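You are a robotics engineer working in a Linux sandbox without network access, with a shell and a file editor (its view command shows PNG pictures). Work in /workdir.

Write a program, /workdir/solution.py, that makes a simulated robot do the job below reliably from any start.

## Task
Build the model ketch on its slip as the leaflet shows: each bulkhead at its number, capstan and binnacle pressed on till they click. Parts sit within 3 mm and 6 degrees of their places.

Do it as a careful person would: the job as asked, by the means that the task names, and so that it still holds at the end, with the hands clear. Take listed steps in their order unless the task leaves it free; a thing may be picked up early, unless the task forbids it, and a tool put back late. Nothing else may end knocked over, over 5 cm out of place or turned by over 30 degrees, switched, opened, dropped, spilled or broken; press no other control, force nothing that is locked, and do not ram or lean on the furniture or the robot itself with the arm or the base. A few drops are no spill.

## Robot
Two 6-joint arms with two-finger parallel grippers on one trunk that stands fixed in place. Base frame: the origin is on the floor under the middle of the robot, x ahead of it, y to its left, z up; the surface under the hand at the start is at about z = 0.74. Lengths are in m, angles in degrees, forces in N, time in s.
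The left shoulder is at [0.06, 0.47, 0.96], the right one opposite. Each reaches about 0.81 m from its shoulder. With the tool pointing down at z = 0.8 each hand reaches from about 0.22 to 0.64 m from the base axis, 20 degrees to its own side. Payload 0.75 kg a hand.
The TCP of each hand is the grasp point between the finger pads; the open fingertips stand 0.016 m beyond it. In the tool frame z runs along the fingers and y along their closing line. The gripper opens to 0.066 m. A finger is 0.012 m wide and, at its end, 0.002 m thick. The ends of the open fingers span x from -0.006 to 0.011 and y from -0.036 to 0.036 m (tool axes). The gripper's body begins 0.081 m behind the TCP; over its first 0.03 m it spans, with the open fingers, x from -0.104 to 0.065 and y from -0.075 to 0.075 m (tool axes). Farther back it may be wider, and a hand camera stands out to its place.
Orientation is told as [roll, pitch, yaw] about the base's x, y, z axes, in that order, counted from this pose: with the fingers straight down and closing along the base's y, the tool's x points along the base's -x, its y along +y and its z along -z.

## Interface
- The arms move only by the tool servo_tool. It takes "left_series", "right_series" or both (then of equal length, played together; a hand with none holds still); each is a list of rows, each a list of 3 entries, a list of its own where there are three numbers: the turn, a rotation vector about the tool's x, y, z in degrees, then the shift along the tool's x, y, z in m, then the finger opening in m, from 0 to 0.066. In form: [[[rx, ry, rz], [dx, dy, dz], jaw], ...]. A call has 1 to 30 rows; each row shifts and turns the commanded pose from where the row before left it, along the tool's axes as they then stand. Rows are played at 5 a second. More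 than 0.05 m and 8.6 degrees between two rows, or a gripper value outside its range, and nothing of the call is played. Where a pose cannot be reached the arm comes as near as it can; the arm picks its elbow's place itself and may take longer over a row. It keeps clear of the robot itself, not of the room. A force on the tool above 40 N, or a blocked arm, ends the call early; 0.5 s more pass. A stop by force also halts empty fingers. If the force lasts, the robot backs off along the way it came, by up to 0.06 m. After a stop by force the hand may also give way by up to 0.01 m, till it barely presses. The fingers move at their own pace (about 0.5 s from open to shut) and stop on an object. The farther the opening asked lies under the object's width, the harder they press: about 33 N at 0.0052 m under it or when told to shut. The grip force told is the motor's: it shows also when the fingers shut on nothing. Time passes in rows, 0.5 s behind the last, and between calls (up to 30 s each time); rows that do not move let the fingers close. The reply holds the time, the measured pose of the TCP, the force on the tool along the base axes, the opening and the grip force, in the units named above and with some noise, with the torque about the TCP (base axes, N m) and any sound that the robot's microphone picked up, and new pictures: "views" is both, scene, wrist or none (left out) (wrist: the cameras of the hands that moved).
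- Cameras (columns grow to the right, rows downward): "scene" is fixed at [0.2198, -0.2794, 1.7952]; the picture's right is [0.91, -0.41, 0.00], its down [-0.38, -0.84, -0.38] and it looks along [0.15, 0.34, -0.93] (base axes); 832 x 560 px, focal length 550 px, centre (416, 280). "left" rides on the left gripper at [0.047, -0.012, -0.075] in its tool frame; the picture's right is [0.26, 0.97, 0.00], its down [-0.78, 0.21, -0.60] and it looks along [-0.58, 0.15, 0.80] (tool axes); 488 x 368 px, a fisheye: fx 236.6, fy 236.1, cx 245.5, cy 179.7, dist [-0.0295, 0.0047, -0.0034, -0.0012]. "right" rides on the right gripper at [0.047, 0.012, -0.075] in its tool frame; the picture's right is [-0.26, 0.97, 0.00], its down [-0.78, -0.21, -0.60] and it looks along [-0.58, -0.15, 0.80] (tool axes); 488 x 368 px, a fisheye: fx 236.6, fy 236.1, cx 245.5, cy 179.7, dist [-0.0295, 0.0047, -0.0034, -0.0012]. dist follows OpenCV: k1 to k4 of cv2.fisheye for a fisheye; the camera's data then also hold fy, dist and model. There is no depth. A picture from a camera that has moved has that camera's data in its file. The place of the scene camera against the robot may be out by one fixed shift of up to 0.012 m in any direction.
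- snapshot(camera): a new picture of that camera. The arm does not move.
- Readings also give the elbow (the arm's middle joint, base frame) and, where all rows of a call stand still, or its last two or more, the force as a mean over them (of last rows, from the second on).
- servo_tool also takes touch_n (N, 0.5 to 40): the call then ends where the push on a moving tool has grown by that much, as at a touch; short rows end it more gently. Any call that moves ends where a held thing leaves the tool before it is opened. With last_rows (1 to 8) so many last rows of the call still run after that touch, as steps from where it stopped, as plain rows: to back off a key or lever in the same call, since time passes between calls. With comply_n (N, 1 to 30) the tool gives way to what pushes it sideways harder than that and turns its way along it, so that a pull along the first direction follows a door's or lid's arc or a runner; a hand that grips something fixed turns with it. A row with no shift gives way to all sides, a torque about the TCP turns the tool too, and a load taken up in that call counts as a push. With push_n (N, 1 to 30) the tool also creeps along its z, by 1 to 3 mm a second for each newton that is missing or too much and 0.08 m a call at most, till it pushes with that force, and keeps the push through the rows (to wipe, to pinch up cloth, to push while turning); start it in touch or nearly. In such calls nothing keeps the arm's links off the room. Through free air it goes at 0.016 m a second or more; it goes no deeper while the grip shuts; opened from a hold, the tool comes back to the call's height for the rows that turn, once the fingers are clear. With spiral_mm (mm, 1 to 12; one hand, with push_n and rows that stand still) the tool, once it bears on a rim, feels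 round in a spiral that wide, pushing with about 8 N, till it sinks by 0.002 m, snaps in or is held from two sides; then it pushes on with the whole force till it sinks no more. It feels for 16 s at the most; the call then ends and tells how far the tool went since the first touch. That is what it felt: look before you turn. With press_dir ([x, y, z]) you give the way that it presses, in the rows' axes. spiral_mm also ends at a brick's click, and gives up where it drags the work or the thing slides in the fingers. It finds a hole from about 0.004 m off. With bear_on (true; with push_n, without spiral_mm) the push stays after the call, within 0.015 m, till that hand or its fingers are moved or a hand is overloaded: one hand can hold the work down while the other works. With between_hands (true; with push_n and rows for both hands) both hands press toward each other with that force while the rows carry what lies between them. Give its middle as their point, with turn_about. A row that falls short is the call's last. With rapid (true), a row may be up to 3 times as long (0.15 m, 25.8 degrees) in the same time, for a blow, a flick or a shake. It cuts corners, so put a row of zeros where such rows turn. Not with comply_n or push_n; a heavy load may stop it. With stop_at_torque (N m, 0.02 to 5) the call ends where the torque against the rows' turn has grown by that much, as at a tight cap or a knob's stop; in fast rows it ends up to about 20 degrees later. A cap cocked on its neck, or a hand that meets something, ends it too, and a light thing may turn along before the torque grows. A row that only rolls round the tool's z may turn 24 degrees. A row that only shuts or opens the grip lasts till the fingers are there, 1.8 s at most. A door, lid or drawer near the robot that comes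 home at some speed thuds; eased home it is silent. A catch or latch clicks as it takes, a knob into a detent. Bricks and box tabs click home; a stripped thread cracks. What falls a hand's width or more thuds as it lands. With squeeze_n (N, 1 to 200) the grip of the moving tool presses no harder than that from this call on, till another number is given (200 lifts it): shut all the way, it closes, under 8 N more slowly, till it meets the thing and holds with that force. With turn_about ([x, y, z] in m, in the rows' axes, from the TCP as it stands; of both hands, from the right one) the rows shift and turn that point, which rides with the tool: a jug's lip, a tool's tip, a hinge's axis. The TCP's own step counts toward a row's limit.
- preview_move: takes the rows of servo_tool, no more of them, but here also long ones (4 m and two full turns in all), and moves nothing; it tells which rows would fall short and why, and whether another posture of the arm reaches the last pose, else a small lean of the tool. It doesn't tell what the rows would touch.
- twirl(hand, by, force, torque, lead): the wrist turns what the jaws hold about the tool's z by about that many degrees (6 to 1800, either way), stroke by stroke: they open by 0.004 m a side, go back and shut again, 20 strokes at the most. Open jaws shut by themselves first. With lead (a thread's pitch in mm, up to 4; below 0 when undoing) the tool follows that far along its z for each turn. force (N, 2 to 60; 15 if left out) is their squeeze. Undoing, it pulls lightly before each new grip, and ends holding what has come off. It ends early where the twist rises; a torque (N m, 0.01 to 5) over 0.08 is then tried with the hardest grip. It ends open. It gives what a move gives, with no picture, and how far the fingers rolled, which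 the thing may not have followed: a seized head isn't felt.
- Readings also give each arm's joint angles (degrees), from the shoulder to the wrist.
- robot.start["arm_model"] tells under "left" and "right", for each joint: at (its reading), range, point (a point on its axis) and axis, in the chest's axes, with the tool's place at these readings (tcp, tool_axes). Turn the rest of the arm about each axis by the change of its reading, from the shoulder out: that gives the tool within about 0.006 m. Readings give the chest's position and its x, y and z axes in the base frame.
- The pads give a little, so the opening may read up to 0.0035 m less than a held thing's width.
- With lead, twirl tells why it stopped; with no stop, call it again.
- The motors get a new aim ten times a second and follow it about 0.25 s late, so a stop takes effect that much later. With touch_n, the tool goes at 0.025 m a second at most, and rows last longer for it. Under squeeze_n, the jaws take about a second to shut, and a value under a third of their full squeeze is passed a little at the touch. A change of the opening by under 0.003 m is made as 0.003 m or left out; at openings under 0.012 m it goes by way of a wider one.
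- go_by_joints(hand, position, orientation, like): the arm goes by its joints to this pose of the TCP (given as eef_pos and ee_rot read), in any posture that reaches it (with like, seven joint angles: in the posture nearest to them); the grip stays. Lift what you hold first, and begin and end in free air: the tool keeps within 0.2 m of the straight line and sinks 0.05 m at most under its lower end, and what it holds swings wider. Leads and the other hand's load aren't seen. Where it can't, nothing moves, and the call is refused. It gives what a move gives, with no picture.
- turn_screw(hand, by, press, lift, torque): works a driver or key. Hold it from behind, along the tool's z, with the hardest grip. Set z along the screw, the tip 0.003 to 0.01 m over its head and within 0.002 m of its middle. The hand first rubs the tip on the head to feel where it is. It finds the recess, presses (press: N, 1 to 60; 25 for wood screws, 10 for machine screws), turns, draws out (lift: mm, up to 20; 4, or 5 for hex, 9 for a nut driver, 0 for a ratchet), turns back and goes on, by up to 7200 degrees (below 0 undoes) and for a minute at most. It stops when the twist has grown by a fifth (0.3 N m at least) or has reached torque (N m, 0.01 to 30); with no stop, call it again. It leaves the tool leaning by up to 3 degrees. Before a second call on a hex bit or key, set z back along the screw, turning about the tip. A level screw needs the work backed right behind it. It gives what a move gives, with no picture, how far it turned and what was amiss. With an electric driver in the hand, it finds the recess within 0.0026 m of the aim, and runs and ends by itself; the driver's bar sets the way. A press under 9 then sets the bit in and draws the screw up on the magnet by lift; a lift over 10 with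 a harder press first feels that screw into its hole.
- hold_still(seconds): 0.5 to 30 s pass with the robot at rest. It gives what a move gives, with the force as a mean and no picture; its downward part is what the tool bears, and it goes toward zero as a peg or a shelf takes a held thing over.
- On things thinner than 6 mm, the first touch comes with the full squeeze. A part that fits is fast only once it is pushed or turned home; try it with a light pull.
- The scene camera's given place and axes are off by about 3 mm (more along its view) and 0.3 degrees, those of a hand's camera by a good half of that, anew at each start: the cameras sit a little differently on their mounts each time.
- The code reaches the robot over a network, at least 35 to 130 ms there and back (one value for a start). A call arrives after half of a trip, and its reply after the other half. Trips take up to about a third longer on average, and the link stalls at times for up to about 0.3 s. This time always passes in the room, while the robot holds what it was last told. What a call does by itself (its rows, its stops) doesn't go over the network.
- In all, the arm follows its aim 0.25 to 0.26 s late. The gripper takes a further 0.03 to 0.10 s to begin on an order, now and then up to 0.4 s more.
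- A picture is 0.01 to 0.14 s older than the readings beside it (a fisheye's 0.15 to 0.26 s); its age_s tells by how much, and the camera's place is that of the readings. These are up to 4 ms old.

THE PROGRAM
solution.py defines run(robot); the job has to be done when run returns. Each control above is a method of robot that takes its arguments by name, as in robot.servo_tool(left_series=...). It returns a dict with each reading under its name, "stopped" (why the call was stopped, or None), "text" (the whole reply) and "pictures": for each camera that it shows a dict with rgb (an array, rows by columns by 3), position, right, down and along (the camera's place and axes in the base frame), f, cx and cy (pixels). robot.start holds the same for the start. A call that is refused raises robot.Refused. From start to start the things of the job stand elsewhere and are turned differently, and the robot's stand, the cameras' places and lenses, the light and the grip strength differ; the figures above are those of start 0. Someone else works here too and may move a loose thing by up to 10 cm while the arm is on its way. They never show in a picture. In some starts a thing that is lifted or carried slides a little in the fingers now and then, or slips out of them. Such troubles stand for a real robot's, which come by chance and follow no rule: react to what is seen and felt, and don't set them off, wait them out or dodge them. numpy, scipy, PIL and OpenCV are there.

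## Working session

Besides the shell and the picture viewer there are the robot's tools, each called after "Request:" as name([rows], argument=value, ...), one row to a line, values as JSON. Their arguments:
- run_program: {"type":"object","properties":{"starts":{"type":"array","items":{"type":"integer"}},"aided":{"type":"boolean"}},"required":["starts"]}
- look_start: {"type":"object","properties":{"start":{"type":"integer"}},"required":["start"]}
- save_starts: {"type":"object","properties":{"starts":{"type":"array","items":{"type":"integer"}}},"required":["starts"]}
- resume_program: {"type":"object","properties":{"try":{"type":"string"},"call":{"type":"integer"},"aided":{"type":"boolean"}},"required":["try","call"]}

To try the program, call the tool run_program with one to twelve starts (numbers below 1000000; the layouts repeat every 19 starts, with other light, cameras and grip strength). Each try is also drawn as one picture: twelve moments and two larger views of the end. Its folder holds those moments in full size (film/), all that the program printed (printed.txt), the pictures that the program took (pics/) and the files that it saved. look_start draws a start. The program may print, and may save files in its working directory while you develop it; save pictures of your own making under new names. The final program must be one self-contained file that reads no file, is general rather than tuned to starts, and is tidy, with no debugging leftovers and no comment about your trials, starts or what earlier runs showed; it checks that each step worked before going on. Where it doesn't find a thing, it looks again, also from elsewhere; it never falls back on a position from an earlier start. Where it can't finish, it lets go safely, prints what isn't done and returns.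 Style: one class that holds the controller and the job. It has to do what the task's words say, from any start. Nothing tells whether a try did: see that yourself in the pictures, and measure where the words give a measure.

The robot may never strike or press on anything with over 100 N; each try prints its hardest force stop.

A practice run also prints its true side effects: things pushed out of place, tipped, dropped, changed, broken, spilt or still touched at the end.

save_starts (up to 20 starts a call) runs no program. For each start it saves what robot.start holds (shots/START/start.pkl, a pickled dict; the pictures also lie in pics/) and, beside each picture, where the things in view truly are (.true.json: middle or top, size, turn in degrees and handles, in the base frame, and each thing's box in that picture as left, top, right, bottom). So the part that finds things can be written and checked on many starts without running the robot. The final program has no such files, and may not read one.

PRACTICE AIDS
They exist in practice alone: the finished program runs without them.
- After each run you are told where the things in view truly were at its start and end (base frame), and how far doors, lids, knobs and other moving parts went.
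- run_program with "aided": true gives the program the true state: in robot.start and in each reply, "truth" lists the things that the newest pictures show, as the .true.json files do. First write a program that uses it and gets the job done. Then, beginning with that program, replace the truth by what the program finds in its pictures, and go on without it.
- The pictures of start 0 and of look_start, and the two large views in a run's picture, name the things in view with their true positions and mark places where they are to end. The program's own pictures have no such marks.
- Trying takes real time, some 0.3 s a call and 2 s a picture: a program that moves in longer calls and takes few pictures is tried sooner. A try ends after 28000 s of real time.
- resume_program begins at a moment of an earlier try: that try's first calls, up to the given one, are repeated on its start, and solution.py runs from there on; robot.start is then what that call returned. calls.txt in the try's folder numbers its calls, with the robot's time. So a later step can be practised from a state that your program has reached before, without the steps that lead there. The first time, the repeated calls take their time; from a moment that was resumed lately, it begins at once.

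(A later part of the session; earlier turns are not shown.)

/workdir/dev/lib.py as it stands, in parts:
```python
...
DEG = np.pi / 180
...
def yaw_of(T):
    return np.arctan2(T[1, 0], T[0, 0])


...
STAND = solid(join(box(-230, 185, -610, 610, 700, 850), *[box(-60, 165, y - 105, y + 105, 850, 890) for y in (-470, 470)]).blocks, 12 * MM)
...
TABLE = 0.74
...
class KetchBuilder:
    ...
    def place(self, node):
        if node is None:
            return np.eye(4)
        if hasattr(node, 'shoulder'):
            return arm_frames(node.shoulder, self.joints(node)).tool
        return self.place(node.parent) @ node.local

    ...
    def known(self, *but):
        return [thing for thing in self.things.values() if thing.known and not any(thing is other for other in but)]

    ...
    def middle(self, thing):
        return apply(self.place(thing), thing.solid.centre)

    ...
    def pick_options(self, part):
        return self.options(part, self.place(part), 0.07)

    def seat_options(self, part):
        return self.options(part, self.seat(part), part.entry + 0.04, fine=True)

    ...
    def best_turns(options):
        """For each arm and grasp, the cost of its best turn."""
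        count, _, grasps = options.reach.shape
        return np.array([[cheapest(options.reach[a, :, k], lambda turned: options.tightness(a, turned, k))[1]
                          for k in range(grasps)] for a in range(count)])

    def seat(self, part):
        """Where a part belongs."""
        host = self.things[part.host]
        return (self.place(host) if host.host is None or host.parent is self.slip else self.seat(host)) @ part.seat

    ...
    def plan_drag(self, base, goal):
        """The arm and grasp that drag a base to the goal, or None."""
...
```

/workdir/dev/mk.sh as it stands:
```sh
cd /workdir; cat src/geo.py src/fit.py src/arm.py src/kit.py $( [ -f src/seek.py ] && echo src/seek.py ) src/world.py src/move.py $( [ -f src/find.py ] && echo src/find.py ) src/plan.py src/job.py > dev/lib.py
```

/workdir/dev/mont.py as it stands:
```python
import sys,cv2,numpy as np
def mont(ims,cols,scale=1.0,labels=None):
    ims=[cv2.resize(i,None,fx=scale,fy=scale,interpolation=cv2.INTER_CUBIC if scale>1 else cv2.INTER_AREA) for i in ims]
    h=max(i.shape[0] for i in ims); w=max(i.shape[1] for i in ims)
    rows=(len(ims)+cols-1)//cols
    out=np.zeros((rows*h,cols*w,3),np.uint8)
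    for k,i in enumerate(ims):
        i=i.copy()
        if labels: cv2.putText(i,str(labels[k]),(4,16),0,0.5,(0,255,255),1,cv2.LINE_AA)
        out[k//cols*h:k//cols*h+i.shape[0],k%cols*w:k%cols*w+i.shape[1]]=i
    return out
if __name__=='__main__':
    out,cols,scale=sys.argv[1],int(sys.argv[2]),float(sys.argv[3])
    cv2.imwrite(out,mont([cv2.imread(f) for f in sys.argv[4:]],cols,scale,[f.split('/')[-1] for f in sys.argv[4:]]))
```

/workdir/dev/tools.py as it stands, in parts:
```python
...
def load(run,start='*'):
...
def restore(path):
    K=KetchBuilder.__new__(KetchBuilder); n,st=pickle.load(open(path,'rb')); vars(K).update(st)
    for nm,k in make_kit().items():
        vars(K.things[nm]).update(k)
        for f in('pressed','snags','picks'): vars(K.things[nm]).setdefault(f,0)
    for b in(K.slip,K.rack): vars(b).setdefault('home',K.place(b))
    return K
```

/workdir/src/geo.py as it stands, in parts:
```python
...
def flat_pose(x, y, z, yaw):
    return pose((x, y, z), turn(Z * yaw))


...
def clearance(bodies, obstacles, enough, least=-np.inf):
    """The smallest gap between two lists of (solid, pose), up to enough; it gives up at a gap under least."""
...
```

```bash
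cd /workdir/dev && sh mk.sh; cat tools.py | cut -c1-200 | head -70; cat > c50.py <<'E'
from tools import *
import pickle
K=restore('../runs/033_start100/cp_dinghy.pkl') if True else None
p=K.things['dinghy']
print('slip',K.place(K.slip)[:3,3],yaw_of(K.place(K.slip))/DEG,'home',K.slip.home[:3,3],yaw_of(K.slip.home)/DEG)
print('seat',K.seat(p)[:3,3],'part',K.place(p)[:3,3])
so,po=K.seat_options(p),K.pick_options(p)
a,b=K.best_turns(so),K.best_turns(po)
for i in range(2): print(i,'seat',np.isfinite(so.reach[i]).sum(),np.isfinite(a[i]).sum(),'pick',np.isfinite(b[i]).sum())
for t in K.known(): print(t.name,K.middle(t).round(3),t.lost,getattr(t.parent,'name',None))
E
python3 c50.py
```

```text
import sys,pickle,json,time
sys.path[:0]=['/workdir/src','/workdir/dev']
from lib import *
from mont import mont

np.set_printoptions(precision=3,suppress=True,linewidth=170)
def rectify(view,T,u,v,level,axes=(X,Y,Z),res=5,grid=10):
    """T: object pose in camera frame; u,v ranges in mm; v runs upward"""
    uu,vv=np.meshgrid(np.arange(u[0],u[1],1/res),np.arange(v[1],v[0],-1/res))
    P=(uu[...,None]*axes[0]+vv[...,None]*axes[1]+level*axes[2])*MM
    px=project(view,apply(T,P)).astype(np.float32)
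    im=cv2.remap(view.rgb[:,:,::-1],px,None,cv2.INTER_CUBIC)
    return im
def gridify(im,u,v,res,grid=10):
    im=np.ascontiguousarray(im.astype(np.uint8));o=im.copy()
    for a in range(int(np.ceil(u[0]/grid))*grid,int(u[1]),grid):
        x=int(round((a-u[0])*res));cv2.line(o,(x,0),(x,im.shape[0]),(255,255,0),1)
    for a in range(int(np.ceil(v[0]/grid))*grid,int(v[1]),grid):
        y=int(round((v[1]-a)*res));cv2.line(o,(0,y),(im.shape[1],y),(255,255,0),1)
    im=cv2.addWeighted(im,.7,o,.3,0)
    for a in range(int(np.ceil(u[0]/grid))*grid,int(u[1]),grid):
        cv2.putText(im,str(a),(int((a-u[0])*res)+1,12),0,.38,(255,0,255),1,cv2.LINE_AA)
    for a in range(int(np.ceil(v[0]/grid))*grid,int(v[1]),grid):
        cv2.putText(im,str(a),(1,int((v[1]-a)*res)-1),0,.38,(255,0,255),1,cv2.LINE_AA)
    return im
def overlay(view,items,scale=2,crop=None,spacing=3.0):
    im=cv2.resize(view.rgb[:,:,::-1],None,fx=scale,fy=scale,interpolation=cv2.INTER_CUBIC)
    for k,(sh,T) in enumerate(items):
        e=edge_points(view,sh,T,[o for j,o in enumerate(items) if j!=k],spacing=spacing,apart=0)
        for p in e.pixels:
            cv2.circle(im,tuple(((p+.5)*scale*16-8).astype(int)),16,[(0,255,0),(255,0,255),(255,255,0),(0,0,255)][k%4],-1,cv2.LINE_AA,4)
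    if crop is not None:
        x0,y0,x1,y1=[int(c*scale) for c in crop]; im=im[max(y0,0):y1,max(x0,0):x1]
    return im
def bundle(make,par,obs,free,iters=4,reach=2,verbose=True,spacing=3.0,fixpose=False):
    """obs: list of Record(view,pose[,others]); make(par)->shape; per-view free pose; shared shape parameters"""
    for it in range(iters):
        sh=make(par);alt=[make({**par,k:par[k]+0.02}) for k in free]
        H=np.eye(len(free))/3.0**2;g=np.zeros(len(free));back=[];res=[]
        for o in obs:
            v=o.view;T=o.pose
            e=edge_points(v,sh,T,getattr(o,'others',()),spacing,apart=min(3.0,1.1*spacing))
            if len(e.points)<8: back.append(None);continue
            off,w=find_edges(v,e.pixels,e.normal,reach);w=w/(1+(off/(0.25*reach))**2)**2
            seen=apply(T,e.points);Jp=edge_rows(v,T,e.points,e.normal);G=Jp[:,:3]
            pt=lambda s:s.a[e.edge]+e.share[:,None]*(s.b-s.a)[e.edge]
            Js=np.stack([np.sum(((pt(a)-e.points)@T[:3,:3].T)*G,1)/0.02 for a in alt],1) if free else np.zeros((len(w),0))
            A=Jp.T@(Jp*w[:,None])+np.diag([1e4]*3+[1e2]*3)*(1e9 if fixpose else 1);B=Jp.T@(Js*w[:,None]);b=Jp.T@(w*off)
            if hasattr(o,'prior'): W=np.diag(.5**2/o.sigma**2);A=A+W;b=b+W@difference(o.prior,T)
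            Ai=np.linalg.inv(A);H+=Js.T@(Js*w[:,None])-B.T@Ai@B;g+=Js.T@(w*off)-B.T@Ai@b;back.append((Ai,B,b));res.append(off[w>0.1])
        d=np.linalg.solve(H,g)
        for k,x in zip(free,d): par[k]+=x
        for o,bk in zip(obs,back):
            if bk: o.pose=nudged(o.pose,bk[0]@(bk[2]-bk[1]@d))
    res=np.concatenate(res)
    if verbose: print('rms %.3f n %d'%(res.std(),len(res)),' '.join('%s=%.2f(%.2f)'%(k,par[k],s*.3) for k,s in zip(free,np.sqrt(np.diag(np.linalg.inv(H))))))
    return par
# finger mask from the per-pixel maximum over many pictures
def still_mask(S):
    m=np.percentile(np.array([s['pic']['rgb'].max(2) for s in S]),85,axis=0)<105
    return m
from kin import rpy,fk,ik,qread
def finger_screen(w):
    ps=[]
    for s in(-1,1):
        for pts in ([(x,y,h) for h,xs,ys in((-21,(-4,8),(-1,3)),(0,(-12,11),(0,11)),(30,(-26,17),(2,27)),(48,(-31,19),(3,31))) for x in xs for y in ys],
                    [(x,y,h) for h,xs in((29,(10,18)),(38,(10,28)),(50,(10,28)),(58,(10,23))) for x in xs for y in(3,31)],
                    [(x,y,h) for x in(-28,23) for y in(4,32) for h in(46,80)]):
            ps.append(screen([(x,s*(y+w/2/MM),-h) for x,y,h in pts]))
    ps.append(screen([(x,y,-h) for x in(-38,25) for y in(-76,76) for h in(69,100)]))
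slip [0.476 0.02  0.74 ] -41.383545324688264 home [0.613 0.096 0.74 ] -90.99404064900345
seat [0.49  0.008 0.843] part [ 0.485 -0.3    0.749]
0 seat 12 12 pick 0
1 seat 8 0 pick 63
bench [ 0.737 -0.16   1.165] False None
slip [0.476 0.02  0.791] False None
rack [0.501 0.432 0.75 ] False None
board [ 0.554 -0.235  0.755] False None
bulkhead 1 [0.46  0.416 0.773] False rack
bulkhead 2 [ 0.532 -0.029  0.801] False slip
bulkhead 3 [0.378 0.384 0.773] False rack
bulkhead 4 [0.469 0.027 0.8  ] False slip
bulkhead 5 [0.501 0.432 0.773] False rack
bulkhead 6 [0.419 0.4   0.773] False rack
bulkhead 7 [0.542 0.448 0.773] False rack
deck [0.474 0.022 0.837] False slip
capstan [ 0.548 -0.043  0.843] False slip
binnacle [0.39  0.096 0.845] False slip
cabin [0.448 0.045 0.842] False deck
dinghy [ 0.485 -0.3    0.757] False None
short mast [ 0.637 -0.305  0.817] False board
tall mast [ 0.687 -0.307  0.842] False board
```

```bash
cd /workdir && grep -n "drag\|plan_stand\|MOUNTED\|home" runs/033_start100/log.txt | cut -c1-160 | head -30; echo; grep -n "drag\|plan_stand\|MOUNTED\|home" runs/031_start5/log.txt | cut -c1-160 | head -40
```

```text
18:[47] plan_stand slip list -> (0.493 0.094 0.740 y-106 t0) 0.8s
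19:[47] drag slip (0.493 0.094 0.740 y-106 t0)
22:[110] MOUNTED bulkhead 2 [-0.1 -0.1  0.8] [-0.1 -0.1  1. ] sim 258 cpu 51
25:[110] plan_stand rack list -> (0.500 0.432 0.740 y22 t0) 1.2s
26:[110] drag rack (0.500 0.432 0.740 y22 t0)
27:[124] plan_stand slip list -> (0.474 0.099 0.740 y-100 t0) 0.1s
28:[124] drag slip (0.474 0.099 0.740 y-100 t0)
31:[185] MOUNTED bulkhead 4 [ 0.1 -0.1 -0.1] [ 0.1 -0.1  0.3] sim 375 cpu 62
34:[185] plan_stand slip list -> (0.450 0.103 0.740 y-55 t0) 1.2s
35:[185] drag slip (0.450 0.103 0.740 y-55 t0)
44:[231] plan_stand slip list -> (0.485 0.028 0.740 y-19 t0) 1.3s
45:[231] drag slip (0.485 0.028 0.740 y-19 t0)
48:[285] MOUNTED deck [-0.2  0.4  0.4] [ 0.3 -0.3 -0.1] sim 569 cpu 92
59:[356] MOUNTED capstan [0.1 0.1 0.6] [ 0. -0.  0.] sim 708 cpu 118
62:[356] plan_stand slip list -> None 24.3s
70:[381] plan_stand slip list -> None 24.1s
78:[431] MOUNTED binnacle [-0.2 -0.2 -0.2] [ 0.2 -0.1  0. ] sim 912 cpu 196
81:[431] plan_stand slip list -> None 25.2s
89:[460] plan_stand slip list -> None 27.0s
97:[473] plan_stand slip list -> None 26.0s
104:[527] MOUNTED cabin [ 0.2 -0.1 -0.5] [-0.1  0.4  0.2] sim 1199 cpu 317
107:[527] plan_stand slip list -> None 29.3s
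115:[550] plan_stand slip list -> None 27.2s
126:[579] plan_stand slip list -> None 24.5s

19:[56] plan_stand slip list -> (0.432 0.093 0.740 y-106 t0) 0.5s
20:[56] drag slip (0.432 0.093 0.740 y-106 t0)
24:[157] MOUNTED bulkhead 1 [ 0.  -0.1  0.2] [ 0.2 -0.1  0.2] sim 323 cpu 49
31:[224] MOUNTED bulkhead 2 [-0.   0.1  0.7] [-0.3  0.1  0.1] sim 458 cpu 58
35:[282] MOUNTED bulkhead 3 [-0.  -0.1  0.4] [ 0.2 -0.2  1.2] sim 532 cpu 61
38:[282] plan_stand rack list -> (0.500 0.432 0.740 y22 t0) 1.1s
39:[282] drag rack (0.500 0.432 0.740 y22 t0)
40:[296] plan_stand slip list -> None 0.1s
43:[342] MOUNTED bulkhead 4 [ 0.   0.2 -0.1] [ 0.2 -0.3  0.4] sim 625 cpu 69
47:[395] MOUNTED bulkhead 5 [ 0.1  0.  -0.3] [ 0.1 -0.   0.6] sim 706 cpu 72
51:[444] MOUNTED bulkhead 6 [ 0.  -0.1  0.3] [ 0.3 -0.1  0.6] sim 762 cpu 75
55:[495] MOUNTED bulkhead 7 [-0.  -0.2  0. ] [0.1 0.  0.5] sim 838 cpu 78
60:[497] plan_stand slip list -> (0.393 0.099 0.740 y-93 t0) 0.8s
61:[497] drag slip (0.393 0.099 0.740 y-93 t0)
70:[541] plan_stand slip list -> None 0.4s
73:[587] MOUNTED deck [ 0.1 -0.  -0.2] [-0.1  0.3 -0.3] sim 1014 cpu 99
80:[648] MOUNTED capstan [-0.1 -0.3  0.1] [ 0.3 -0.1 -0. ] sim 1103 cpu 105
83:[648] plan_stand slip list -> None 0.2s
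91:[702] MOUNTED binnacle [ 0.1 -0.   0.1] [-0.   0.1  0. ] sim 1192 cpu 118
94:[702] plan_stand slip list -> None 0.2s
97:[754] MOUNTED cabin [ 0.2 -0.1 -0.1] [-0.2 -0.2  0.3] sim 1268 cpu 125
101:[795] MOUNTED dinghy [ 0.1 -0.1  0.5] [0.1 0.1 0.5] sim 1322 cpu 128
104:[795] plan_stand slip list -> None 0.1s
107:[841] MOUNTED short mast [-0.1 -0.   0.5] [-0.1 -0.3  0. ] sim 1399 cpu 148
111:[890] MOUNTED tall mast [-0.   0.1  0.9] [ 0.2  0.1 -0. ] sim 1474 cpu 165
114:[894] home rack [-57.4   3.2  14.4] [-1.  -3.5  0.8]
115:[894] drag rack (0.562 0.429 0.740 y7 t0)
116:[909] home slip [-214.2    8.9   -0.9] [-1.3 -3.7 -0.6]
118:[922] home slip [-132.2   28.7  -28.1] [-1.3 -3.8 -0.1]
120:[936] home slip [-73.4   5.9  -7.4] [-0.4 -2.6 -0.2]
122:[948] home slip [-62.8   5.2 -11.1] [-1.9 -4.3 -0.1]
124:[960] home slip [-31.1  -1.4  -0.4] [-1.2 -3.9 -0.1]
```

```bash
cd /workdir && sed -n 32,62p runs/033_start100/log.txt | cut -c1-190; echo; awk -F'[][]' '$2>=360 && $2<=402' runs/033_start101/log.txt | cut -c1-230; awk -F'[][]' '$2>=378 && $2<=389' runs/033_start101/steps.txt | cut -c1-200
```

```text
[185] == checkpoint deck
[185] plan_carry deck -> [None inf] 0.0s
[185] plan_stand slip list -> (0.450 0.103 0.740 y-55 t0) 1.2s
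[185] drag slip (0.450 0.103 0.740 y-55 t0)
[200] plan_carry deck -> [None inf] 0.0s
[200] plan_pick deck -> [[right 0 27 (0.000 0.000 0.000 y0 t0)] 0.85] 0.1s
[209] plan_relay right deck (0.011 0.000 0.023 y0 t25) 0.03 arr -> [(0.428 -0.439 0.740 y150 t0) 5.51] 0.3s
[209] plan_detour right deck (0.011 0.000 0.023 y0 t25) 0.03 -> [fn right deck (0.428 -0.439 0.740 y150 t0)] 0.8s
[209] put_down right deck (0.428 -0.439 0.740 y150 t0)
[225] verify deck
[231] found deck (0.428 -0.438 0.740 y151 t0) [-1.6 -0.2  0.1] 3s
[231] plan_carry deck -> [None inf] 0.0s
[231] plan_stand slip list -> (0.485 0.028 0.740 y-19 t0) 1.3s
[231] drag slip (0.485 0.028 0.740 y-19 t0)
[245] plan_carry deck -> [[right 0 47] 4.36] 0.1s
[274] feel True 6 [-0.   0.6  9.1] q3 55
[285] MOUNTED deck [-0.2  0.4  0.4] [ 0.3 -0.3 -0.1] sim 569 cpu 92
[285] == checkpoint capstan
[285] plan_carry capstan -> [[right 0 25] 1.81] 0.8s
[289] TROUBLE RuntimeError('the capstan is not where it was')
[292] examine rec capstan rec (0.554 -0.381 0.745 y113 t0)
[297] found capstan (0.557 -0.369 0.751 y179 t90) [-1.5 -1.1 -0. ] 3s
[297] plan_carry capstan -> [[right 0 35] 2.26] 0.8s
[325] feel True 3 [-1.1 -1.1  5.3] q3 83
[335] press_on capstan
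[335] plan_press capstan -> [right (0.004 -0.001 0.043 y-20 t30)] 0.0s
[350] REPLY servo_tool None ['heard: snap']
[356] MOUNTED capstan [0.1 0.1 0.6] [ 0. -0.  0.] sim 708 cpu 118
[356] == checkpoint binnacle
[356] plan_carry binnacle -> [None inf] 0.7s
[356] plan_stand slip list -> None 24.3s

[362] MOUNTED capstan [ 0.1 -0.   1.6] [-0.1  0.1  0. ] sim 759 cpu 130
[362] == checkpoint binnacle
[362] plan_carry binnacle -> [None inf] 1.5s
[362] plan_stand slip list -> None 0.3s
[362] plan_carry binnacle -> [None inf] 1.5s
[362] plan_pick binnacle -> [[right 8 72 (0.000 0.000 0.000 y0 t0)] 1.06] 0.1s
[367] TROUBLE RuntimeError('the binnacle is not where it was')
[369] REPLY servo_tool None ['heard: thud, thud']
[371] examine rec binnacle rec (0.637 -0.439 0.742 y55 t0)
[376] found binnacle (0.653 -0.432 0.748 y-61 t87) [ 4.   2.8 -0.3] 4s
[376] plan_carry binnacle -> [[right 0 29] 3.51] 2.9s
[376] plan_stand slip list -> None 0.3s
[376] plan_carry binnacle -> [[right 0 29] 3.51] 2.9s
[388] REPLY servo_tool stopped in row 6 (right hand): the held thing left the tool; the commanded pose is now the measured one ['heard: thud', 'stopped in row 6 (right hand): the held thing left the tool; the commanded pose is now
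[388] TROUBLE RuntimeError('the right arm stopped short: stopped in row 6 (right hand): the held thing left the tool; the commanded pose is now the measured one')
[392] examine rec binnacle rec (0.699 -0.382 0.774 y43 t0)
[399] found binnacle (0.700 -0.385 0.747 y128 t87) [ 3.9  3.8 -1.1] 4s
[399] plan_carry binnacle -> [None inf] 0.0s
[399] plan_stand slip list -> None 0.3s
[399] plan_carry binnacle -> [None inf] 0.0s
[399] plan_pick binnacle -> [None inf] 1.2s
[399] TROUBLE LookupError('no way to take the binnacle')
[399] plan_carry binnacle -> [None inf] 0.0s
[399] plan_stand slip list -> None 0.3s
[399] plan_carry binnacle -> [None inf] 0.0s
[399] plan_pick binnacle -> [None inf] 1.2s
[399] TROUBLE LookupError('no way to take the binnacle')
[399] FAILED binnacle [ 387.7 -418.2  -82.6] [-47.5  73.6   0. ] sim 900 cpu 196
[399] == checkpoint cabin
[399] plan_carry cabin -> [[right 0 13] 1.16] 0.1s
[401] TROUBLE RuntimeError('the cabin is not where it was')
[379]    see right board 0.03/77 BAD 0.0mm 0.0deg
[379]    see right binnacle 0.82/100 ok 1.0mm 0.5deg
[381]       step [-1.1  0.4  9.7] [0.2 0.2 0.1] lag -4.1 F [-11.3, 1.1, 5.4] w 25.9
[382]       step [-0.4  0.4  4.9] [0.1 0.3 0.2] lag -4.8 F [-10.5, 0.0, 5.6] w 25.9
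[383]       step [-0.1  0.5  1.5] [0.2 0.2 0.1] lag -4.1 F [-11.1, 1.7, 5.6] w 25.9
[384]       step [0.  0.  0.8] [0.2 0.1 0.1] lag -2.9 F [-10.4, 1.8, 5.3] w 25.9
[385]       step [ 0.  -0.3 -0.7] [0.2 0.2 0.2] lag -3.2 F [-11.5, 0.6, 5.3] w 25.9
[387] plan_fit right binnacle -> (0.000 0.000 0.000 y-67 t0) 0.0s
[387] fit right binnacle (0.000 0.000 0.000 y-67 t0)
[387] travel right (0.305 0.029 0.907 y-153 t52)
[388] REPLY servo_tool stopped in row 6 (right hand): the held thing left the tool; the commanded pose is now the measured one ['heard: thud', 'stopped in row 6 (right hand): the held thing left the t
[388] TROUBLE RuntimeError('the right arm stopped short: stopped in row 6 (right hand): the held thing left the tool; the commanded pose is now the measured one')
[388] recover
[389] overview
[389] travel right arr
```

```bash
cd /workdir && awk -F'[][]' '$2>=340 && $2<=372' runs/033_start101/steps.txt | cut -c1-170 | grep -v "step \[" | tail -42; ls runs/033_start101/pics | tr '\n' ' ' | cut -c1-1500; ls runs/033_start101/film
```

```text
[340] let_go right slip
[341] withdraw right
[343] check_seat capstan left right
[345]    see left slip 0.73/181 ok 1.7mm 0.5deg
[345]    see left deck 0.80/160 ok 0.1mm 0.0deg
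[345]    see right slip 0.75/40 ok 0.2mm 0.0deg
[345]    see right deck 0.81/161 ok 0.4mm 0.0deg
[345]    see left capstan 0.88/62 ok 1.3mm 0.1deg
[345]    see right capstan 0.87/63 ok 0.5mm 0.2deg
[345] press_on capstan
[345] plan_press capstan -> [right (0.000 0.001 0.043 y-100 t0)] 0.1s
[345] travel right (0.332 -0.175 0.923 y-140 t0)
[348]    see right slip 0.78/113 ok 0.7mm 0.2deg
[348]    see right capstan 0.77/90 ok 0.2mm 0.1deg
[356] REPLY servo_tool None ['heard: snap']
[358] withdraw right
[361] check_seat capstan right
[362]    see right slip 0.77/118 ok 0.4mm 0.1deg
[362]    see right deck 0.68/130 ok 0.5mm 0.1deg
[362]    see right capstan 0.74/92 ok 1.1mm 0.1deg
[362] MOUNTED capstan [ 0.1 -0.   1.6] [-0.1  0.1  0. ] sim 759 cpu 130
[362] == checkpoint binnacle
[362] plan_carry binnacle -> [None inf] 1.5s
[362] plan_stand slip list -> None 0.3s
[362] plan_carry binnacle -> [None inf] 1.5s
[362] plan_pick binnacle -> [[right 8 72 (0.000 0.000 0.000 y0 t0)] 1.06] 0.1s
[362] take right binnacle 8 72 (0.000 0.000 0.000 y0 t0)
[362] travel right (0.610 -0.409 0.819 y56 t41)
[362] travel left arr
[367]    see right board 0.02/97 BAD 0.1mm 0.0deg
[367]    see right binnacle 0.04/124 BAD 0.9mm 0.0deg
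[367]    see right binnacle 0.12/95 BAD 17.1mm 1.9deg
[367] TROUBLE RuntimeError('the binnacle is not where it was')
[367] recover
[368] overview
[368] travel right arr
[369] REPLY servo_tool None ['heard: thud, thud']
[371] examine rec binnacle rec (0.637 -0.439 0.742 y55 t0)
[371] look arr [binnacle] []
[371] travel right arr
000_left.json 000_left.png 000_right.json 000_right.png 000_scene.json 000_scene.png 008_scene.json 008_scene.png 011_left.json 011_left.png 014_left.json 014_left.png 017_left.json 017_left.png 020_left.json 020_left.png 024_right.json 024_right.png 028_right.json 028_right.png 031_right.json 031_right.png 034_right.json 034_right.png 036_right.json 036_right.png 039_right.json 039_right.png 042_right.json 042_right.png 045_right.json 045_right.png 048_right.json 048_right.png 052_right.json 052_right.png 056_scene.json 056_scene.png 058_right.json 058_right.png 062_right.json 062_right.png 065_right.json 065_right.png 067_right.json 067_right.png 070_right.json 070_right.png 074_right.json 074_right.png 076_right.json 076_right.png 080_right.json 080_right.png 082_right.json 082_right.png 086_right.json 086_right.png 089_right.json 089_right.png 091_right.json 091_right.png 094_left.json 094_left.png 097_scene.json 097_scene.png 099_left.json 099_left.png 101_left.json 101_left.png 104_left.json 104_left.png 123_right.json 123_right.png 124_left.json 124_left.png 133_right.json 133_right.png 134_left.json 134_left.png 160_right.json 160_right.png 161_left.json 161_left.png 164_left.json 164_left.png 183_scene.json 183_scene.png 186_left.json 186_left.png 188_left.json 188_left.png 190_left.json 190_left.png 194_left.json 194_left.png 197_left.json 197_left.png 211_right.json 211_right.png 212_left.json 212_left.png 222_right.json 222_right.png 223_left.json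 223_left.png 248
00_0s.png
01_91s.png
02_208s.png
03_397s.png
04_732s.png
05_929s.png
06_1150s.png
07_1430s.png
08_1867s.png
09_2200s.png
10_2375s.png
11_2427s.png
```

View /workdir/runs/033_start101/film.png

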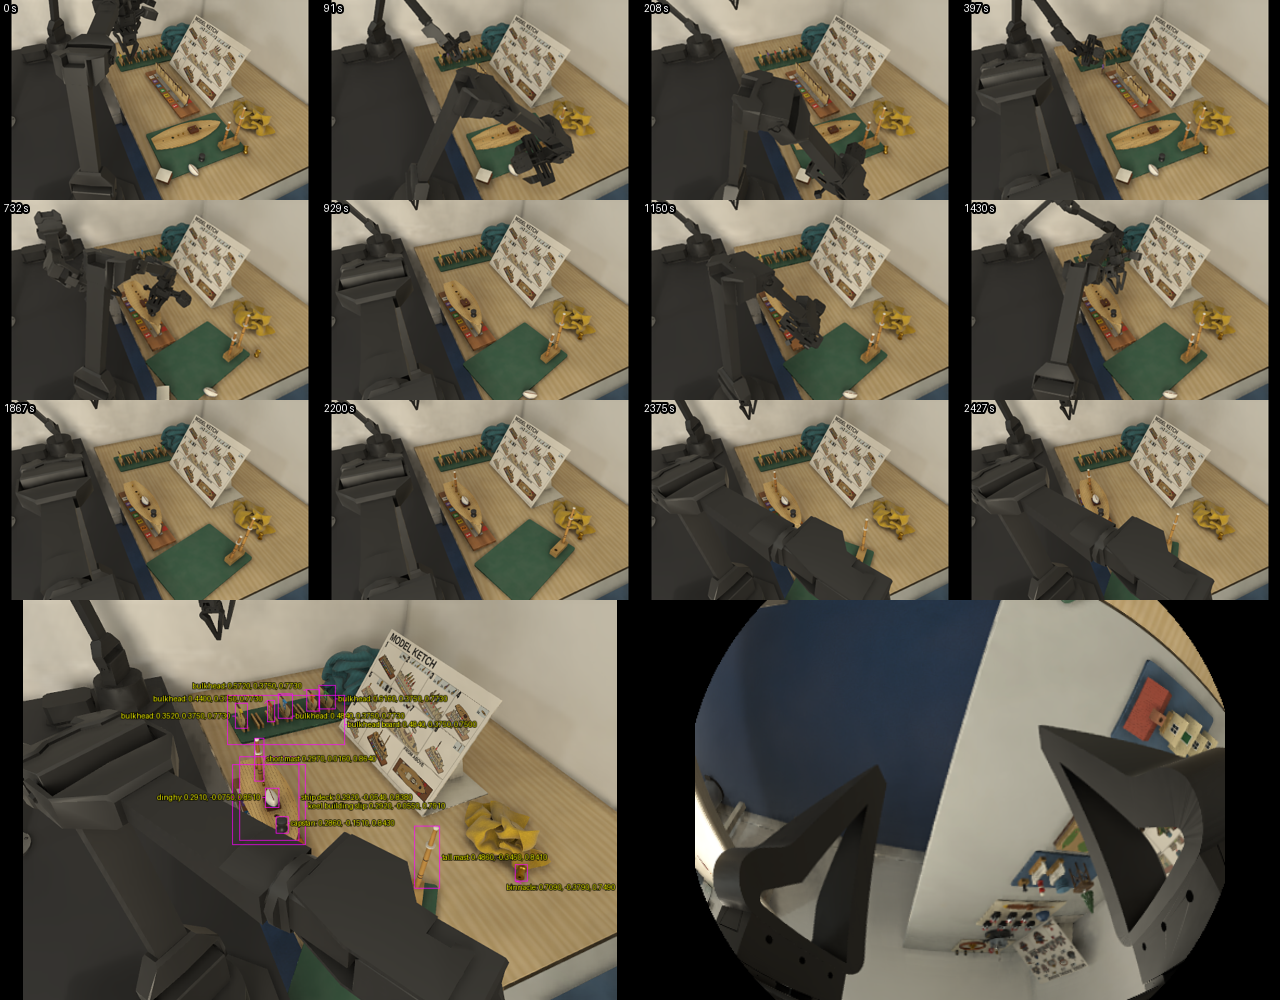

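```bash
cd /workdir && grep -n "see .* board" runs/033_start101/steps.txt | cut -c1-100 | sed -n 1,60p | awk '{print $1,$3,$5,$6,$7,$8}' | tr '\n' ';' | cut -c1-1800; echo; awk -F'[][]' '$2>=200 && $2<=330' runs/033_start101/log.txt | cut -c1-190
```

```text
8:[6] scene 0.70/240 ok 2.3mm 0.1deg;47:[22] right 0.70/168 ok 0.5mm 0.1deg;48:[22] right 0.71/169 ok 0.1mm 0.0deg;53:[24] right 0.83/231 ok 1.1mm 0.2deg;54:[24] right 0.83/233 ok 0.0mm 0.0deg;60:[26] right 0.76/90 ok 1.4mm 0.3deg;63:[28] right 0.67/131 ok 3.7mm 0.4deg;67:[30] right 0.67/157 ok 1.2mm 0.2deg;70:[32] right 0.66/104 ok 0.6mm 0.2deg;75:[34] right 0.52/9 BAD 0.5mm 0.1deg;78:[37] right 0.67/195 ok 1.9mm 0.2deg;85:[42] right 0.77/79 ok 0.6mm 0.1deg;88:[45] right 0.69/171 ok 1.5mm 0.2deg;93:[47] right 0.67/105 ok 0.7mm 0.1deg;97:[49] right 0.84/175 ok 0.7mm 0.2deg;103:[51] right 0.77/60 ok 0.5mm 0.1deg;106:[54] right 0.71/193 ok 0.3mm 0.1deg;112:[56] right 0.64/175 ok 0.5mm 0.1deg;115:[59] right 0.77/198 ok 1.4mm 0.2deg;121:[61] right 0.89/50 ok 0.7mm 0.1deg;124:[64] right 0.80/84 ok 0.4mm 0.1deg;130:[66] right 0.92/44 ok 0.6mm 0.1deg;133:[68] right 0.78/159 ok 0.2mm 0.1deg;276:[165] left 0.00/0 BAD 0.0mm 0.0deg;351:[231] right 0.00/75 BAD 0.1mm 0.0deg;363:[238] right 0.01/86 BAD 0.0mm 0.0deg;368:[241] right 0.10/153 BAD 0.4mm 0.1deg;377:[244] right 0.03/42 BAD 0.0mm 0.0deg;434:[288] right 0.02/60 BAD 0.1mm 0.0deg;445:[293] right 0.10/168 BAD 0.2mm 0.0deg;448:[295] right 0.08/199 BAD 0.7mm 0.1deg;454:[297] right 0.04/202 BAD 0.2mm 0.0deg;550:[367] right 0.02/97 BAD 0.1mm 0.0deg;561:[374] right 0.10/75 BAD 0.0mm 0.0deg;564:[376] right 0.12/147 BAD 0.9mm 0.1deg;572:[379] right 0.03/77 BAD 0.0mm 0.0deg;590:[396] right 0.00/64 BAD 0.0mm 0.0deg;593:[399] right 0.05/124 BAD 0.5mm 0.1deg;612:[401] right 0.01/43 BAD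 0.0mm 0.0deg;622:[405] right 0.00/137 BAD 0.1mm 0.0deg;626:[408] right 0.00/64 BAD 0.0mm 0.0deg;632:[411] right 0.00/73 BAD 0.0mm 0.0deg;636:[414] right 0.09/83 BAD 0.7mm 0.1deg;640:[416] right 0.00/36 BAD 0.0mm 0.0deg;643:[419] right 0.02/129 BAD 0.2mm 0.0

[202] feel True 13 [-0.5  0.3 18.7] q3 86
[214] MOUNTED bulkhead 6 [-0.  -0.1  0. ] [-0.   0.1  0.7] sim 472 cpu 81
[214] == checkpoint deck
[214] plan_carry deck -> [[right 0 49] 3.32] 0.1s
[214] plan_stand slip list -> (0.320 -0.090 0.740 y-87 t0) 1.2s
[214] drag slip (0.320 -0.090 0.740 y-87 t0)
[229] plan_carry deck -> [[right 0 39] 0.70] 0.4s
[231] TROUBLE RuntimeError('the deck is not where it was')
[235] verify deck
[241] found deck (0.421 -0.316 0.748 y14 t0) [ 4.2  0.7 -0. ] 4s
[241] plan_carry deck -> [[right 0 37] 0.69] 0.5s
[241] plan_stand slip list -> None 0.3s
[241] plan_carry deck -> [[right 0 37] 0.69] 0.3s
[273] feel True 8 [ 0.3  0.2 10.2] q3 91
[284] MOUNTED deck [0.5 0.2 0.5] [-0.1 -0.   0.2] sim 636 cpu 118
[284] == checkpoint capstan
[284] plan_carry capstan -> [[right 8 0] 0.25] 0.8s
[288] TROUBLE RuntimeError('the capstan is not where it was')
[291] examine rec capstan rec (0.439 -0.448 0.771 y-51 t0)
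[295] found capstan (0.435 -0.450 0.747 y157 t1) [ 4.9  1.5 -0.5] 4s
[295] plan_carry capstan -> [[right 12 6] 0.24] 0.5s
```

```bash
cd /workdir/dev && cat > c51.py <<'E'
import pickle,sys,numpy as np
sys.path[:0]=['/workdir/dev']
from tools import *
S=pickle.load(open(f'../runs/{sys.argv[1]}/shots.pkl','rb'))
names=sys.argv[2].split(','); last={}
for s in S:
    for n in names:
        t=s['truth'].get(n)
        if t is None: continue
        v=np.r_[np.array(t['centre'])*1000,t.get('yaw',0)]
        if n not in last or np.abs(v-last[n]).max()>2: print(s['n'],s['cam'],n,v.round()); last[n]=v
E
python3 c51.py 033_start101 "board,slip,cabin,tall mast,deck" | head -40; awk -F'[][]' '$2>=214 && $2<=231' ../runs/033_start101/steps.txt | cut -c1-150 | grep -v "step \["
```

```text
6 scene slip [499.  30. 791. -87.]
6 scene cabin [ 277. -394.  759.  -50.]
6 scene tall mast [ 586. -366.  841.  -91.]
6 scene deck [ 450. -248.  760.   -1.]
40 scene board [ 452. -296.  755.  -91.]
229 left board [ 427. -369.  755.  -75.]
229 left slip [319. -80. 791. -86.]
229 left cabin [ 249. -450.  755. -114.]
229 left tall mast [ 575. -400.  841.  -75.]
229 left deck [ 414. -317.  760.   14.]
255 left deck [320. -80. 887. -86.]
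264 left deck [318. -79. 857. -86.]
283 left deck [320. -78. 838. -86.]
367 right tall mast [ 576. -395.  841.  -72.]
371 scene tall mast [ 563. -395.  841.  -89.]
374 right board [ 415. -371.  755.  -74.]
667 scene board [ 424. -382.  755.  -76.]
667 scene tall mast [ 576. -417.  841.  -91.]
823 right board [ 441. -378.  755.  -73.]
823 right tall mast [ 596. -405.  841.  -88.]
834 scene board [ 457. -373.  755.  -70.]
834 scene tall mast [ 611. -384.  841.  -85.]
839 right board [ 490. -319.  755.  -47.]
839 right tall mast [ 635. -269.  841.  -62.]
843 right board [ 413. -407.  755.  -46.]
843 right tall mast [ 559. -355.  841.  -61.]
885 right board [ 369. -425.  755.  -49.]
885 right tall mast [ 508. -387.  841.  -64.]
907 right board [ 348. -402.  755.  -38.]
907 right slip [292. -55. 791. -94.]
907 right tall mast [ 478. -338.  841.  -53.]
907 right deck [292. -54. 838. -94.]
909 right tall mast [ 486. -345.  841.  -52.]
[214]    see right slip 0.86/363 ok 0.2mm 0.0deg
[214]    see left slip 0.78/480 ok 0.4mm 0.1deg
[214]    see right bulkhead 6 0.84/120 ok 0.1mm 0.4deg
[214]    see left bulkhead 6 0.91/120 ok 0.2mm 0.4deg
[214] MOUNTED bulkhead 6 [-0.  -0.1  0. ] [-0.   0.1  0.7] sim 472 cpu 81
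[214] == checkpoint deck
[214] plan_carry deck -> [[right 0 49] 3.32] 0.1s
[214] plan_stand slip list -> (0.320 -0.090 0.740 y-87 t0) 1.2s
[214] drag slip (0.320 -0.090 0.740 y-87 t0)
[214] take left slip 0 62
[214] travel left (0.498 0.063 0.872 y-87 t25)
[214] travel right arr
[219]    see left slip 0.83/537 ok 0.8mm 0.2deg
[225] withdraw left
[229]    see left slip 0.84/521 ok 2.7mm 0.6deg
[229] plan_carry deck -> [[right 0 39] 0.70] 0.4s
[229] take right deck 0 39
[229] travel right (0.474 -0.247 0.824 y-90 t0)
[231]    see right board 0.00/75 BAD 0.1mm 0.0deg
[231]    see right deck 0.12/251 BAD 4.4mm 0.3deg
[231]    see right deck 0.24/212 BAD 18.9mm 6.2deg
[231] TROUBLE RuntimeError('the deck is not where it was')
[231] recover
[231] overview
[231] travel left arr
```

```bash
cd /workdir/dev && cat > c50.py <<'E'
from tools import *
K=restore('../runs/033_start101/cp_deck.pkl')
for t in K.known(): print(t.name,K.middle(t).round(3),'%.0f'%(yaw_of(K.place(t))/DEG),t.lost,getattr(t.parent,'name',None))
goal=flat_pose(.32,-.09,TABLE,-87*DEG)
for T in (K.place(K.slip),goal):
  print({t.name:round(clearance([(K.slip.solid,T)],[(t.solid,K.place(t))],.05)*1e3,1) for t in K.known(K.slip,K.bench)},clearance([(K.slip.solid,T)],[(STAND,np.eye(4))],.05))
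print(K.plan_drag(K.slip,goal) is not None)
E
python3 c50.py; grep -n "def clearance" -A32 ../src/geo.py; grep -n "^def solid" -A22 ../src/geo.py; awk -F'[][]' '$2<=70' ../runs/033_start101/log.txt | cut -c1-150
```

```text
bench [ 0.645 -0.204  1.165] 0 False None
slip [0.5   0.03  0.791] -87 False None
rack [0.482 0.376 0.75 ] 0 False None
board [ 0.454 -0.295  0.755] -0 False None
bulkhead 1 [0.35  0.375 0.773] 0 False rack
bulkhead 2 [0.57  0.377 0.773] 0 False rack
bulkhead 3 [0.614 0.377 0.773] 0 False rack
bulkhead 4 [0.499 0.04  0.801] 94 False slip
bulkhead 5 [0.482 0.376 0.773] 0 False rack
bulkhead 6 [0.494 0.124 0.801] 94 False slip
bulkhead 7 [ 0.501 -0.082  0.758] -173 False None
deck [ 0.454 -0.247  0.76 ] 0 False None
capstan [ 0.436 -0.379  0.761] 135 False None
binnacle [ 0.607 -0.412  0.753] -29 False None
cabin [ 0.281 -0.394  0.759] 130 False None
dinghy [ 0.386 -0.41   0.756] 108 False None
short mast [ 0.539 -0.363  0.817] -0 False board
tall mast [ 0.589 -0.364  0.842] -0 False board
{'rack': 50.0, 'board': np.float64(21.9), 'bulkhead 1': 50.0, 'bulkhead 2': 50.0, 'bulkhead 3': 50.0, 'bulkhead 4': np.float64(0.1), 'bulkhead 5': 50.0, 'bulkhead 6': np.float64(-0.1), 'bulkhead 7': np.float64(-7.6), 'deck': np.float64(30.8), 'capstan': 50.0, 'binnacle': 50.0, 'cabin': 50.0, 'dinghy': 50.0, 'short mast': 50.0, 'tall mast': 50.0} 0.05
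{'rack': 50.0, 'board': np.float64(-7.9), 'bulkhead 1': 50.0, 'bulkhead 2': 50.0, 'bulkhead 3': 50.0, 'bulkhead 4': 50.0, 'bulkhead 5': 50.0, 'bulkhead 6': 50.0, 'bulkhead 7': 50.0, 'deck': np.float64(-7.4), 'capstan': 50.0, 'binnacle': 50.0, 'cabin': 50.0, 'dinghy': 50.0, 'short mast': 50.0, 'tall mast': 50.0} 0.05
True
212:def clearance(bodies, obstacles, enough, least=-np.inf):
213-    """The smallest gap between two lists of (solid, pose), up to enough; it gives up at a gap under least."""
214-    gap = enough
215-    centres = np.array([apply(B, b.centre) for b, B in obstacles])
216-    radii = np.array([b.radius for b, _ in obstacles])
217-    for a, A in bodies:
218-        for k in np.flatnonzero(np.linalg.norm(centres - apply(A, a.centre), axis=1) < radii + a.radius + gap):
219-            b, B = obstacles[k]
220-            for body, other, T in ((b, a, inverse(B) @ A), (a, b, inverse(A) @ B)):
221-                points, reach = apply(T, other.points), max(gap, 0)
222-                points = points[((points > body.low - reach) & (points < body.high + reach)).all(1)]
223-                if not len(points):
224-                    continue
225-                heights = body.normals @ points.T + body.offsets[:, None]
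226-                gap = min(gap, np.maximum.reduceat(heights, body.starts).min())
227-                if gap < least:
228-                    return gap
229-    return gap
230-
231-
232-# ---------------------------------------------------------------- pictures
233-
234-def make_view(picture):
235-    """A picture with its camera, ready for measuring."""
236-    axes = Rotation.from_matrix(np.column_stack([picture[k] for k in ('right', 'down', 'along')])).as_matrix()
237-    rgb = np.ascontiguousarray(picture['rgb'])
238-    fisheye = picture.get('model') == 'fisheye'
239-    return Record(rgb=rgb, smooth=cv2.GaussianBlur(rgb.astype(np.float32), (0, 0), 0.6), fisheye=fisheye,
240-                  focal=np.array([picture['f'], picture.get('fy', picture['f'])], float),
241-                  centre=np.array([picture['cx'], picture['cy']], float) - 0.5,
242-                  dist=np.asarray(picture['dist'], float) if fisheye else None,
243-                  told=pose(picture['position'], axes), pose=pose(picture['position'], axes), screens=[], maps={})
244-
193:def solid(blocks, step=4 * MM):
194-    """Convex blocks made ready for measuring gaps: their planes, and points along their edges."""
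195-    points = [b.corners for b in blocks]
196-    for b in blocks:
197-        hull = ConvexHull(b.corners)
198-        normals = hull.equations[:, :3]
199-        face, k = np.nonzero(np.sum(normals[:, None] * normals[hull.neighbors], 2) < 0.9999)
200-        for p, q in zip(b.corners[hull.simplices[face, k - 1]], b.corners[hull.simplices[face, k - 2]]):
201-            points.append(np.linspace(p, q, min(int(np.linalg.norm(q - p) / step), 100) + 2))
202-    points = np.concatenate(points)
203-    low, high = points.min(0), points.max(0)
204-    points = points[np.unique(np.round(points / min(0.6 * step, 3 * MM)), axis=0, return_index=True)[1]]
205-    planes = [np.r_[np.c_[b.normals, b.offsets], sides[(sides[:, :3] @ b.normals.T).max(1) < 0.95]] for b in blocks
206-              for sides in [np.r_[np.c_[np.eye(3), -b.corners.max(0)], np.c_[-np.eye(3), b.corners.min(0)]]]]
207-    return Record(points=points, low=low, high=high, centre=(low + high) / 2, radius=np.linalg.norm(high - low) / 2,
208-                  normals=np.concatenate(planes)[:, :3], offsets=np.concatenate(planes)[:, 3],
209-                  starts=np.cumsum([0] + [len(some) for some in planes[:-1]]))
210-
211-
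212-def clearance(bodies, obstacles, enough, least=-np.inf):
213-    """The smallest gap between two lists of (solid, pose), up to enough; it gives up at a gap under least."""
214-    gap = enough
215-    centres = np.array([apply(B, b.centre) for b, B in obstacles])
[6] found bench (0.640 0.044 0.740 y-0 t0)  2s
[6] found slip (0.496 0.028 0.740 y-87 t0) [-2.9 -2.  -0.1] 2s
[6] found board (0.446 -0.296 0.740 y-1 t0)  3s
[6] found rack (0.484 0.374 0.740 y-0 t0) [-2.3 -1.4  0.2] 2s
[24] examine rec bulkhead 7 rec (0.387 -0.452 0.758 y105 t90)
[28] examine rec bulkhead 7 rec (0.377 -0.397 0.719 y-81 t0)
[32] examine rec bulkhead 7 rec (0.268 -0.398 0.719 y-86 t0)
[40] examine rec bulkhead 7 rec (0.382 -0.460 0.758 y88 t90)
[45] examine rec bulkhead 7 rec (0.464 -0.069 0.758 y-29 t90)
[49] found bulkhead 7 (0.501 -0.058 0.762 y-174 t81) [ -28.9 -457.8  -14.8] 21s
[49] examine rec capstan rec (0.433 -0.381 0.771 y-168 t0)
[54] found capstan (0.436 -0.380 0.748 y135 t1) [3.  0.  0.1] 3s
[54] examine rec binnacle rec (0.607 -0.403 0.758 y46 t90)
[59] found binnacle (0.614 -0.402 0.763 y-29 t54) [2.2 1.3 0.2] 4s
[59] examine rec cabin rec (0.277 -0.395 0.747 y129 t0)
[64] found cabin (0.284 -0.395 0.746 y130 t13) [ 4.3 -0.7 -0.3] 7s
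[64] examine rec dinghy rec (0.378 -0.409 0.750 y-84 t0)
[68] found dinghy (0.386 -0.407 0.749 y108 t20) [ 3.6 -0.   1.3] 4s
[68] SURVEY sim 227 [array([ 1.3,  0.1, -0.4, -3.1,  1.5, -0.3]), array([ 1.2, -0. ,  0.3, -2.6, -1.8,  1. ])]
[68] == checkpoint survey
[68] == checkpoint bulkhead 4
[68] plan_carry bulkhead 4 -> [[left 0 42] 1.18] 0.0s
[70] TROUBLE RuntimeError('the bulkhead 4 is not where it was')
```

```bash
cd /workdir && sed -n 1,46p runs/033_start101/steps.txt | cut -c1-110; python3 - <<'E'
import cv2,numpy as np
d='runs/033_start101/pics/'
a=cv2.imread(d+'008_scene.png'); b=[cv2.imread(d+n+'_left.png') for n in('011','014','017','020')]
top=np.hstack([cv2.resize(a,(546,368)),cv2.resize(a[60:200,280:500],(578,368),interpolation=cv2.INTER_CUBIC)])
bot=np.hstack(b[2:]); W=top.shape[1]; bot=np.pad(bot,((0,0),(0,W-bot.shape[1]),(0,0)))
cv2.imwrite('v/a.png',np.vstack([top,bot]))
E
```

```text
[0] overview
[0] travel left arr
[2] travel right arr
[6]    see scene bench 0.81/303 ok 2.7mm 0.3deg
[6] found bench (0.640 0.044 0.740 y-0 t0)  2s
[6]    see scene slip 0.75/288 ok 0.3mm 0.0deg
[6] found slip (0.496 0.028 0.740 y-87 t0) [-2.9 -2.  -0.1] 2s
[6]    see scene board 0.70/240 ok 2.3mm 0.1deg
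[6] found board (0.446 -0.296 0.740 y-1 t0)  3s
[6]    see scene rack 0.71/237 ok 0.6mm 0.1deg
[6] found rack (0.484 0.374 0.740 y-0 t0) [-2.3 -1.4  0.2] 2s
[6]    see scene deck 0.91/120 ok 0.9mm 0.6deg
[6] look arr [slip] [] [0.20 0.26] [left]
[6] travel left arr
[8]    see left slip 0.81/480 ok 2.3mm 0.1deg
[8] look arr [slip] [arr] [0.20 0.26] [left]
[8] travel left arr
[10]    see left slip 0.76/381 ok 1.4mm 0.6deg
[10] look arr [rack] [] [0.20 0.26] [left]
[10] travel left arr
[12]    see left rack 0.80/402 ok 1.9mm 0.4deg
[12]    see left rack 0.79/436 ok 0.1mm 0.0deg
[12]    see left bulkhead 1 0.75/126 ok 0.1mm 0.2deg
[12]    see left bulkhead 2 0.83/101 ok 0.3mm 0.2deg
[12]    see left bulkhead 3 0.89/75 ok 0.2mm 0.2deg
[12]    see left bulkhead 4 0.67/124 ok 0.2mm 0.1deg
[12]    see left bulkhead 5 0.95/119 ok 0.1mm 0.1deg
[12]    see left bulkhead 6 0.87/111 ok 0.1mm 0.2deg
[12] look arr [rack] [arr] [0.20 0.26] [left]
[12] travel left arr
[14]    see left rack 0.68/251 ok 1.7mm 0.2deg
[14]    see left rack 0.67/251 ok 0.1mm 0.0deg
[14]    see left bulkhead 1 0.00/0 BAD 0.0mm 0.0deg
[14]    see left bulkhead 2 0.79/93 ok 0.4mm 0.1deg
[14]    see left bulkhead 3 0.42/20 BAD 0.0mm 0.0deg
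[14]    see left bulkhead 4 0.62/91 ok 0.3mm 0.1deg
[14]    see left bulkhead 5 0.86/117 ok 0.3mm 0.1deg
[14]    see left bulkhead 6 0.88/105 ok 0.2mm 0.2deg
[14] look arr [slip] [] [0.20 0.26] [right]
[14] travel right arr
[17]    see right slip 0.76/585 ok 1.6mm 0.3deg
[17] look arr [slip] [arr] [0.20 0.26] [right]
[17] travel right arr
[20]    see right slip 0.82/435 ok 5.1mm 1.4deg
[20] look arr [board] [] [0.20 0.26] [right]
[20] travel right arr
```

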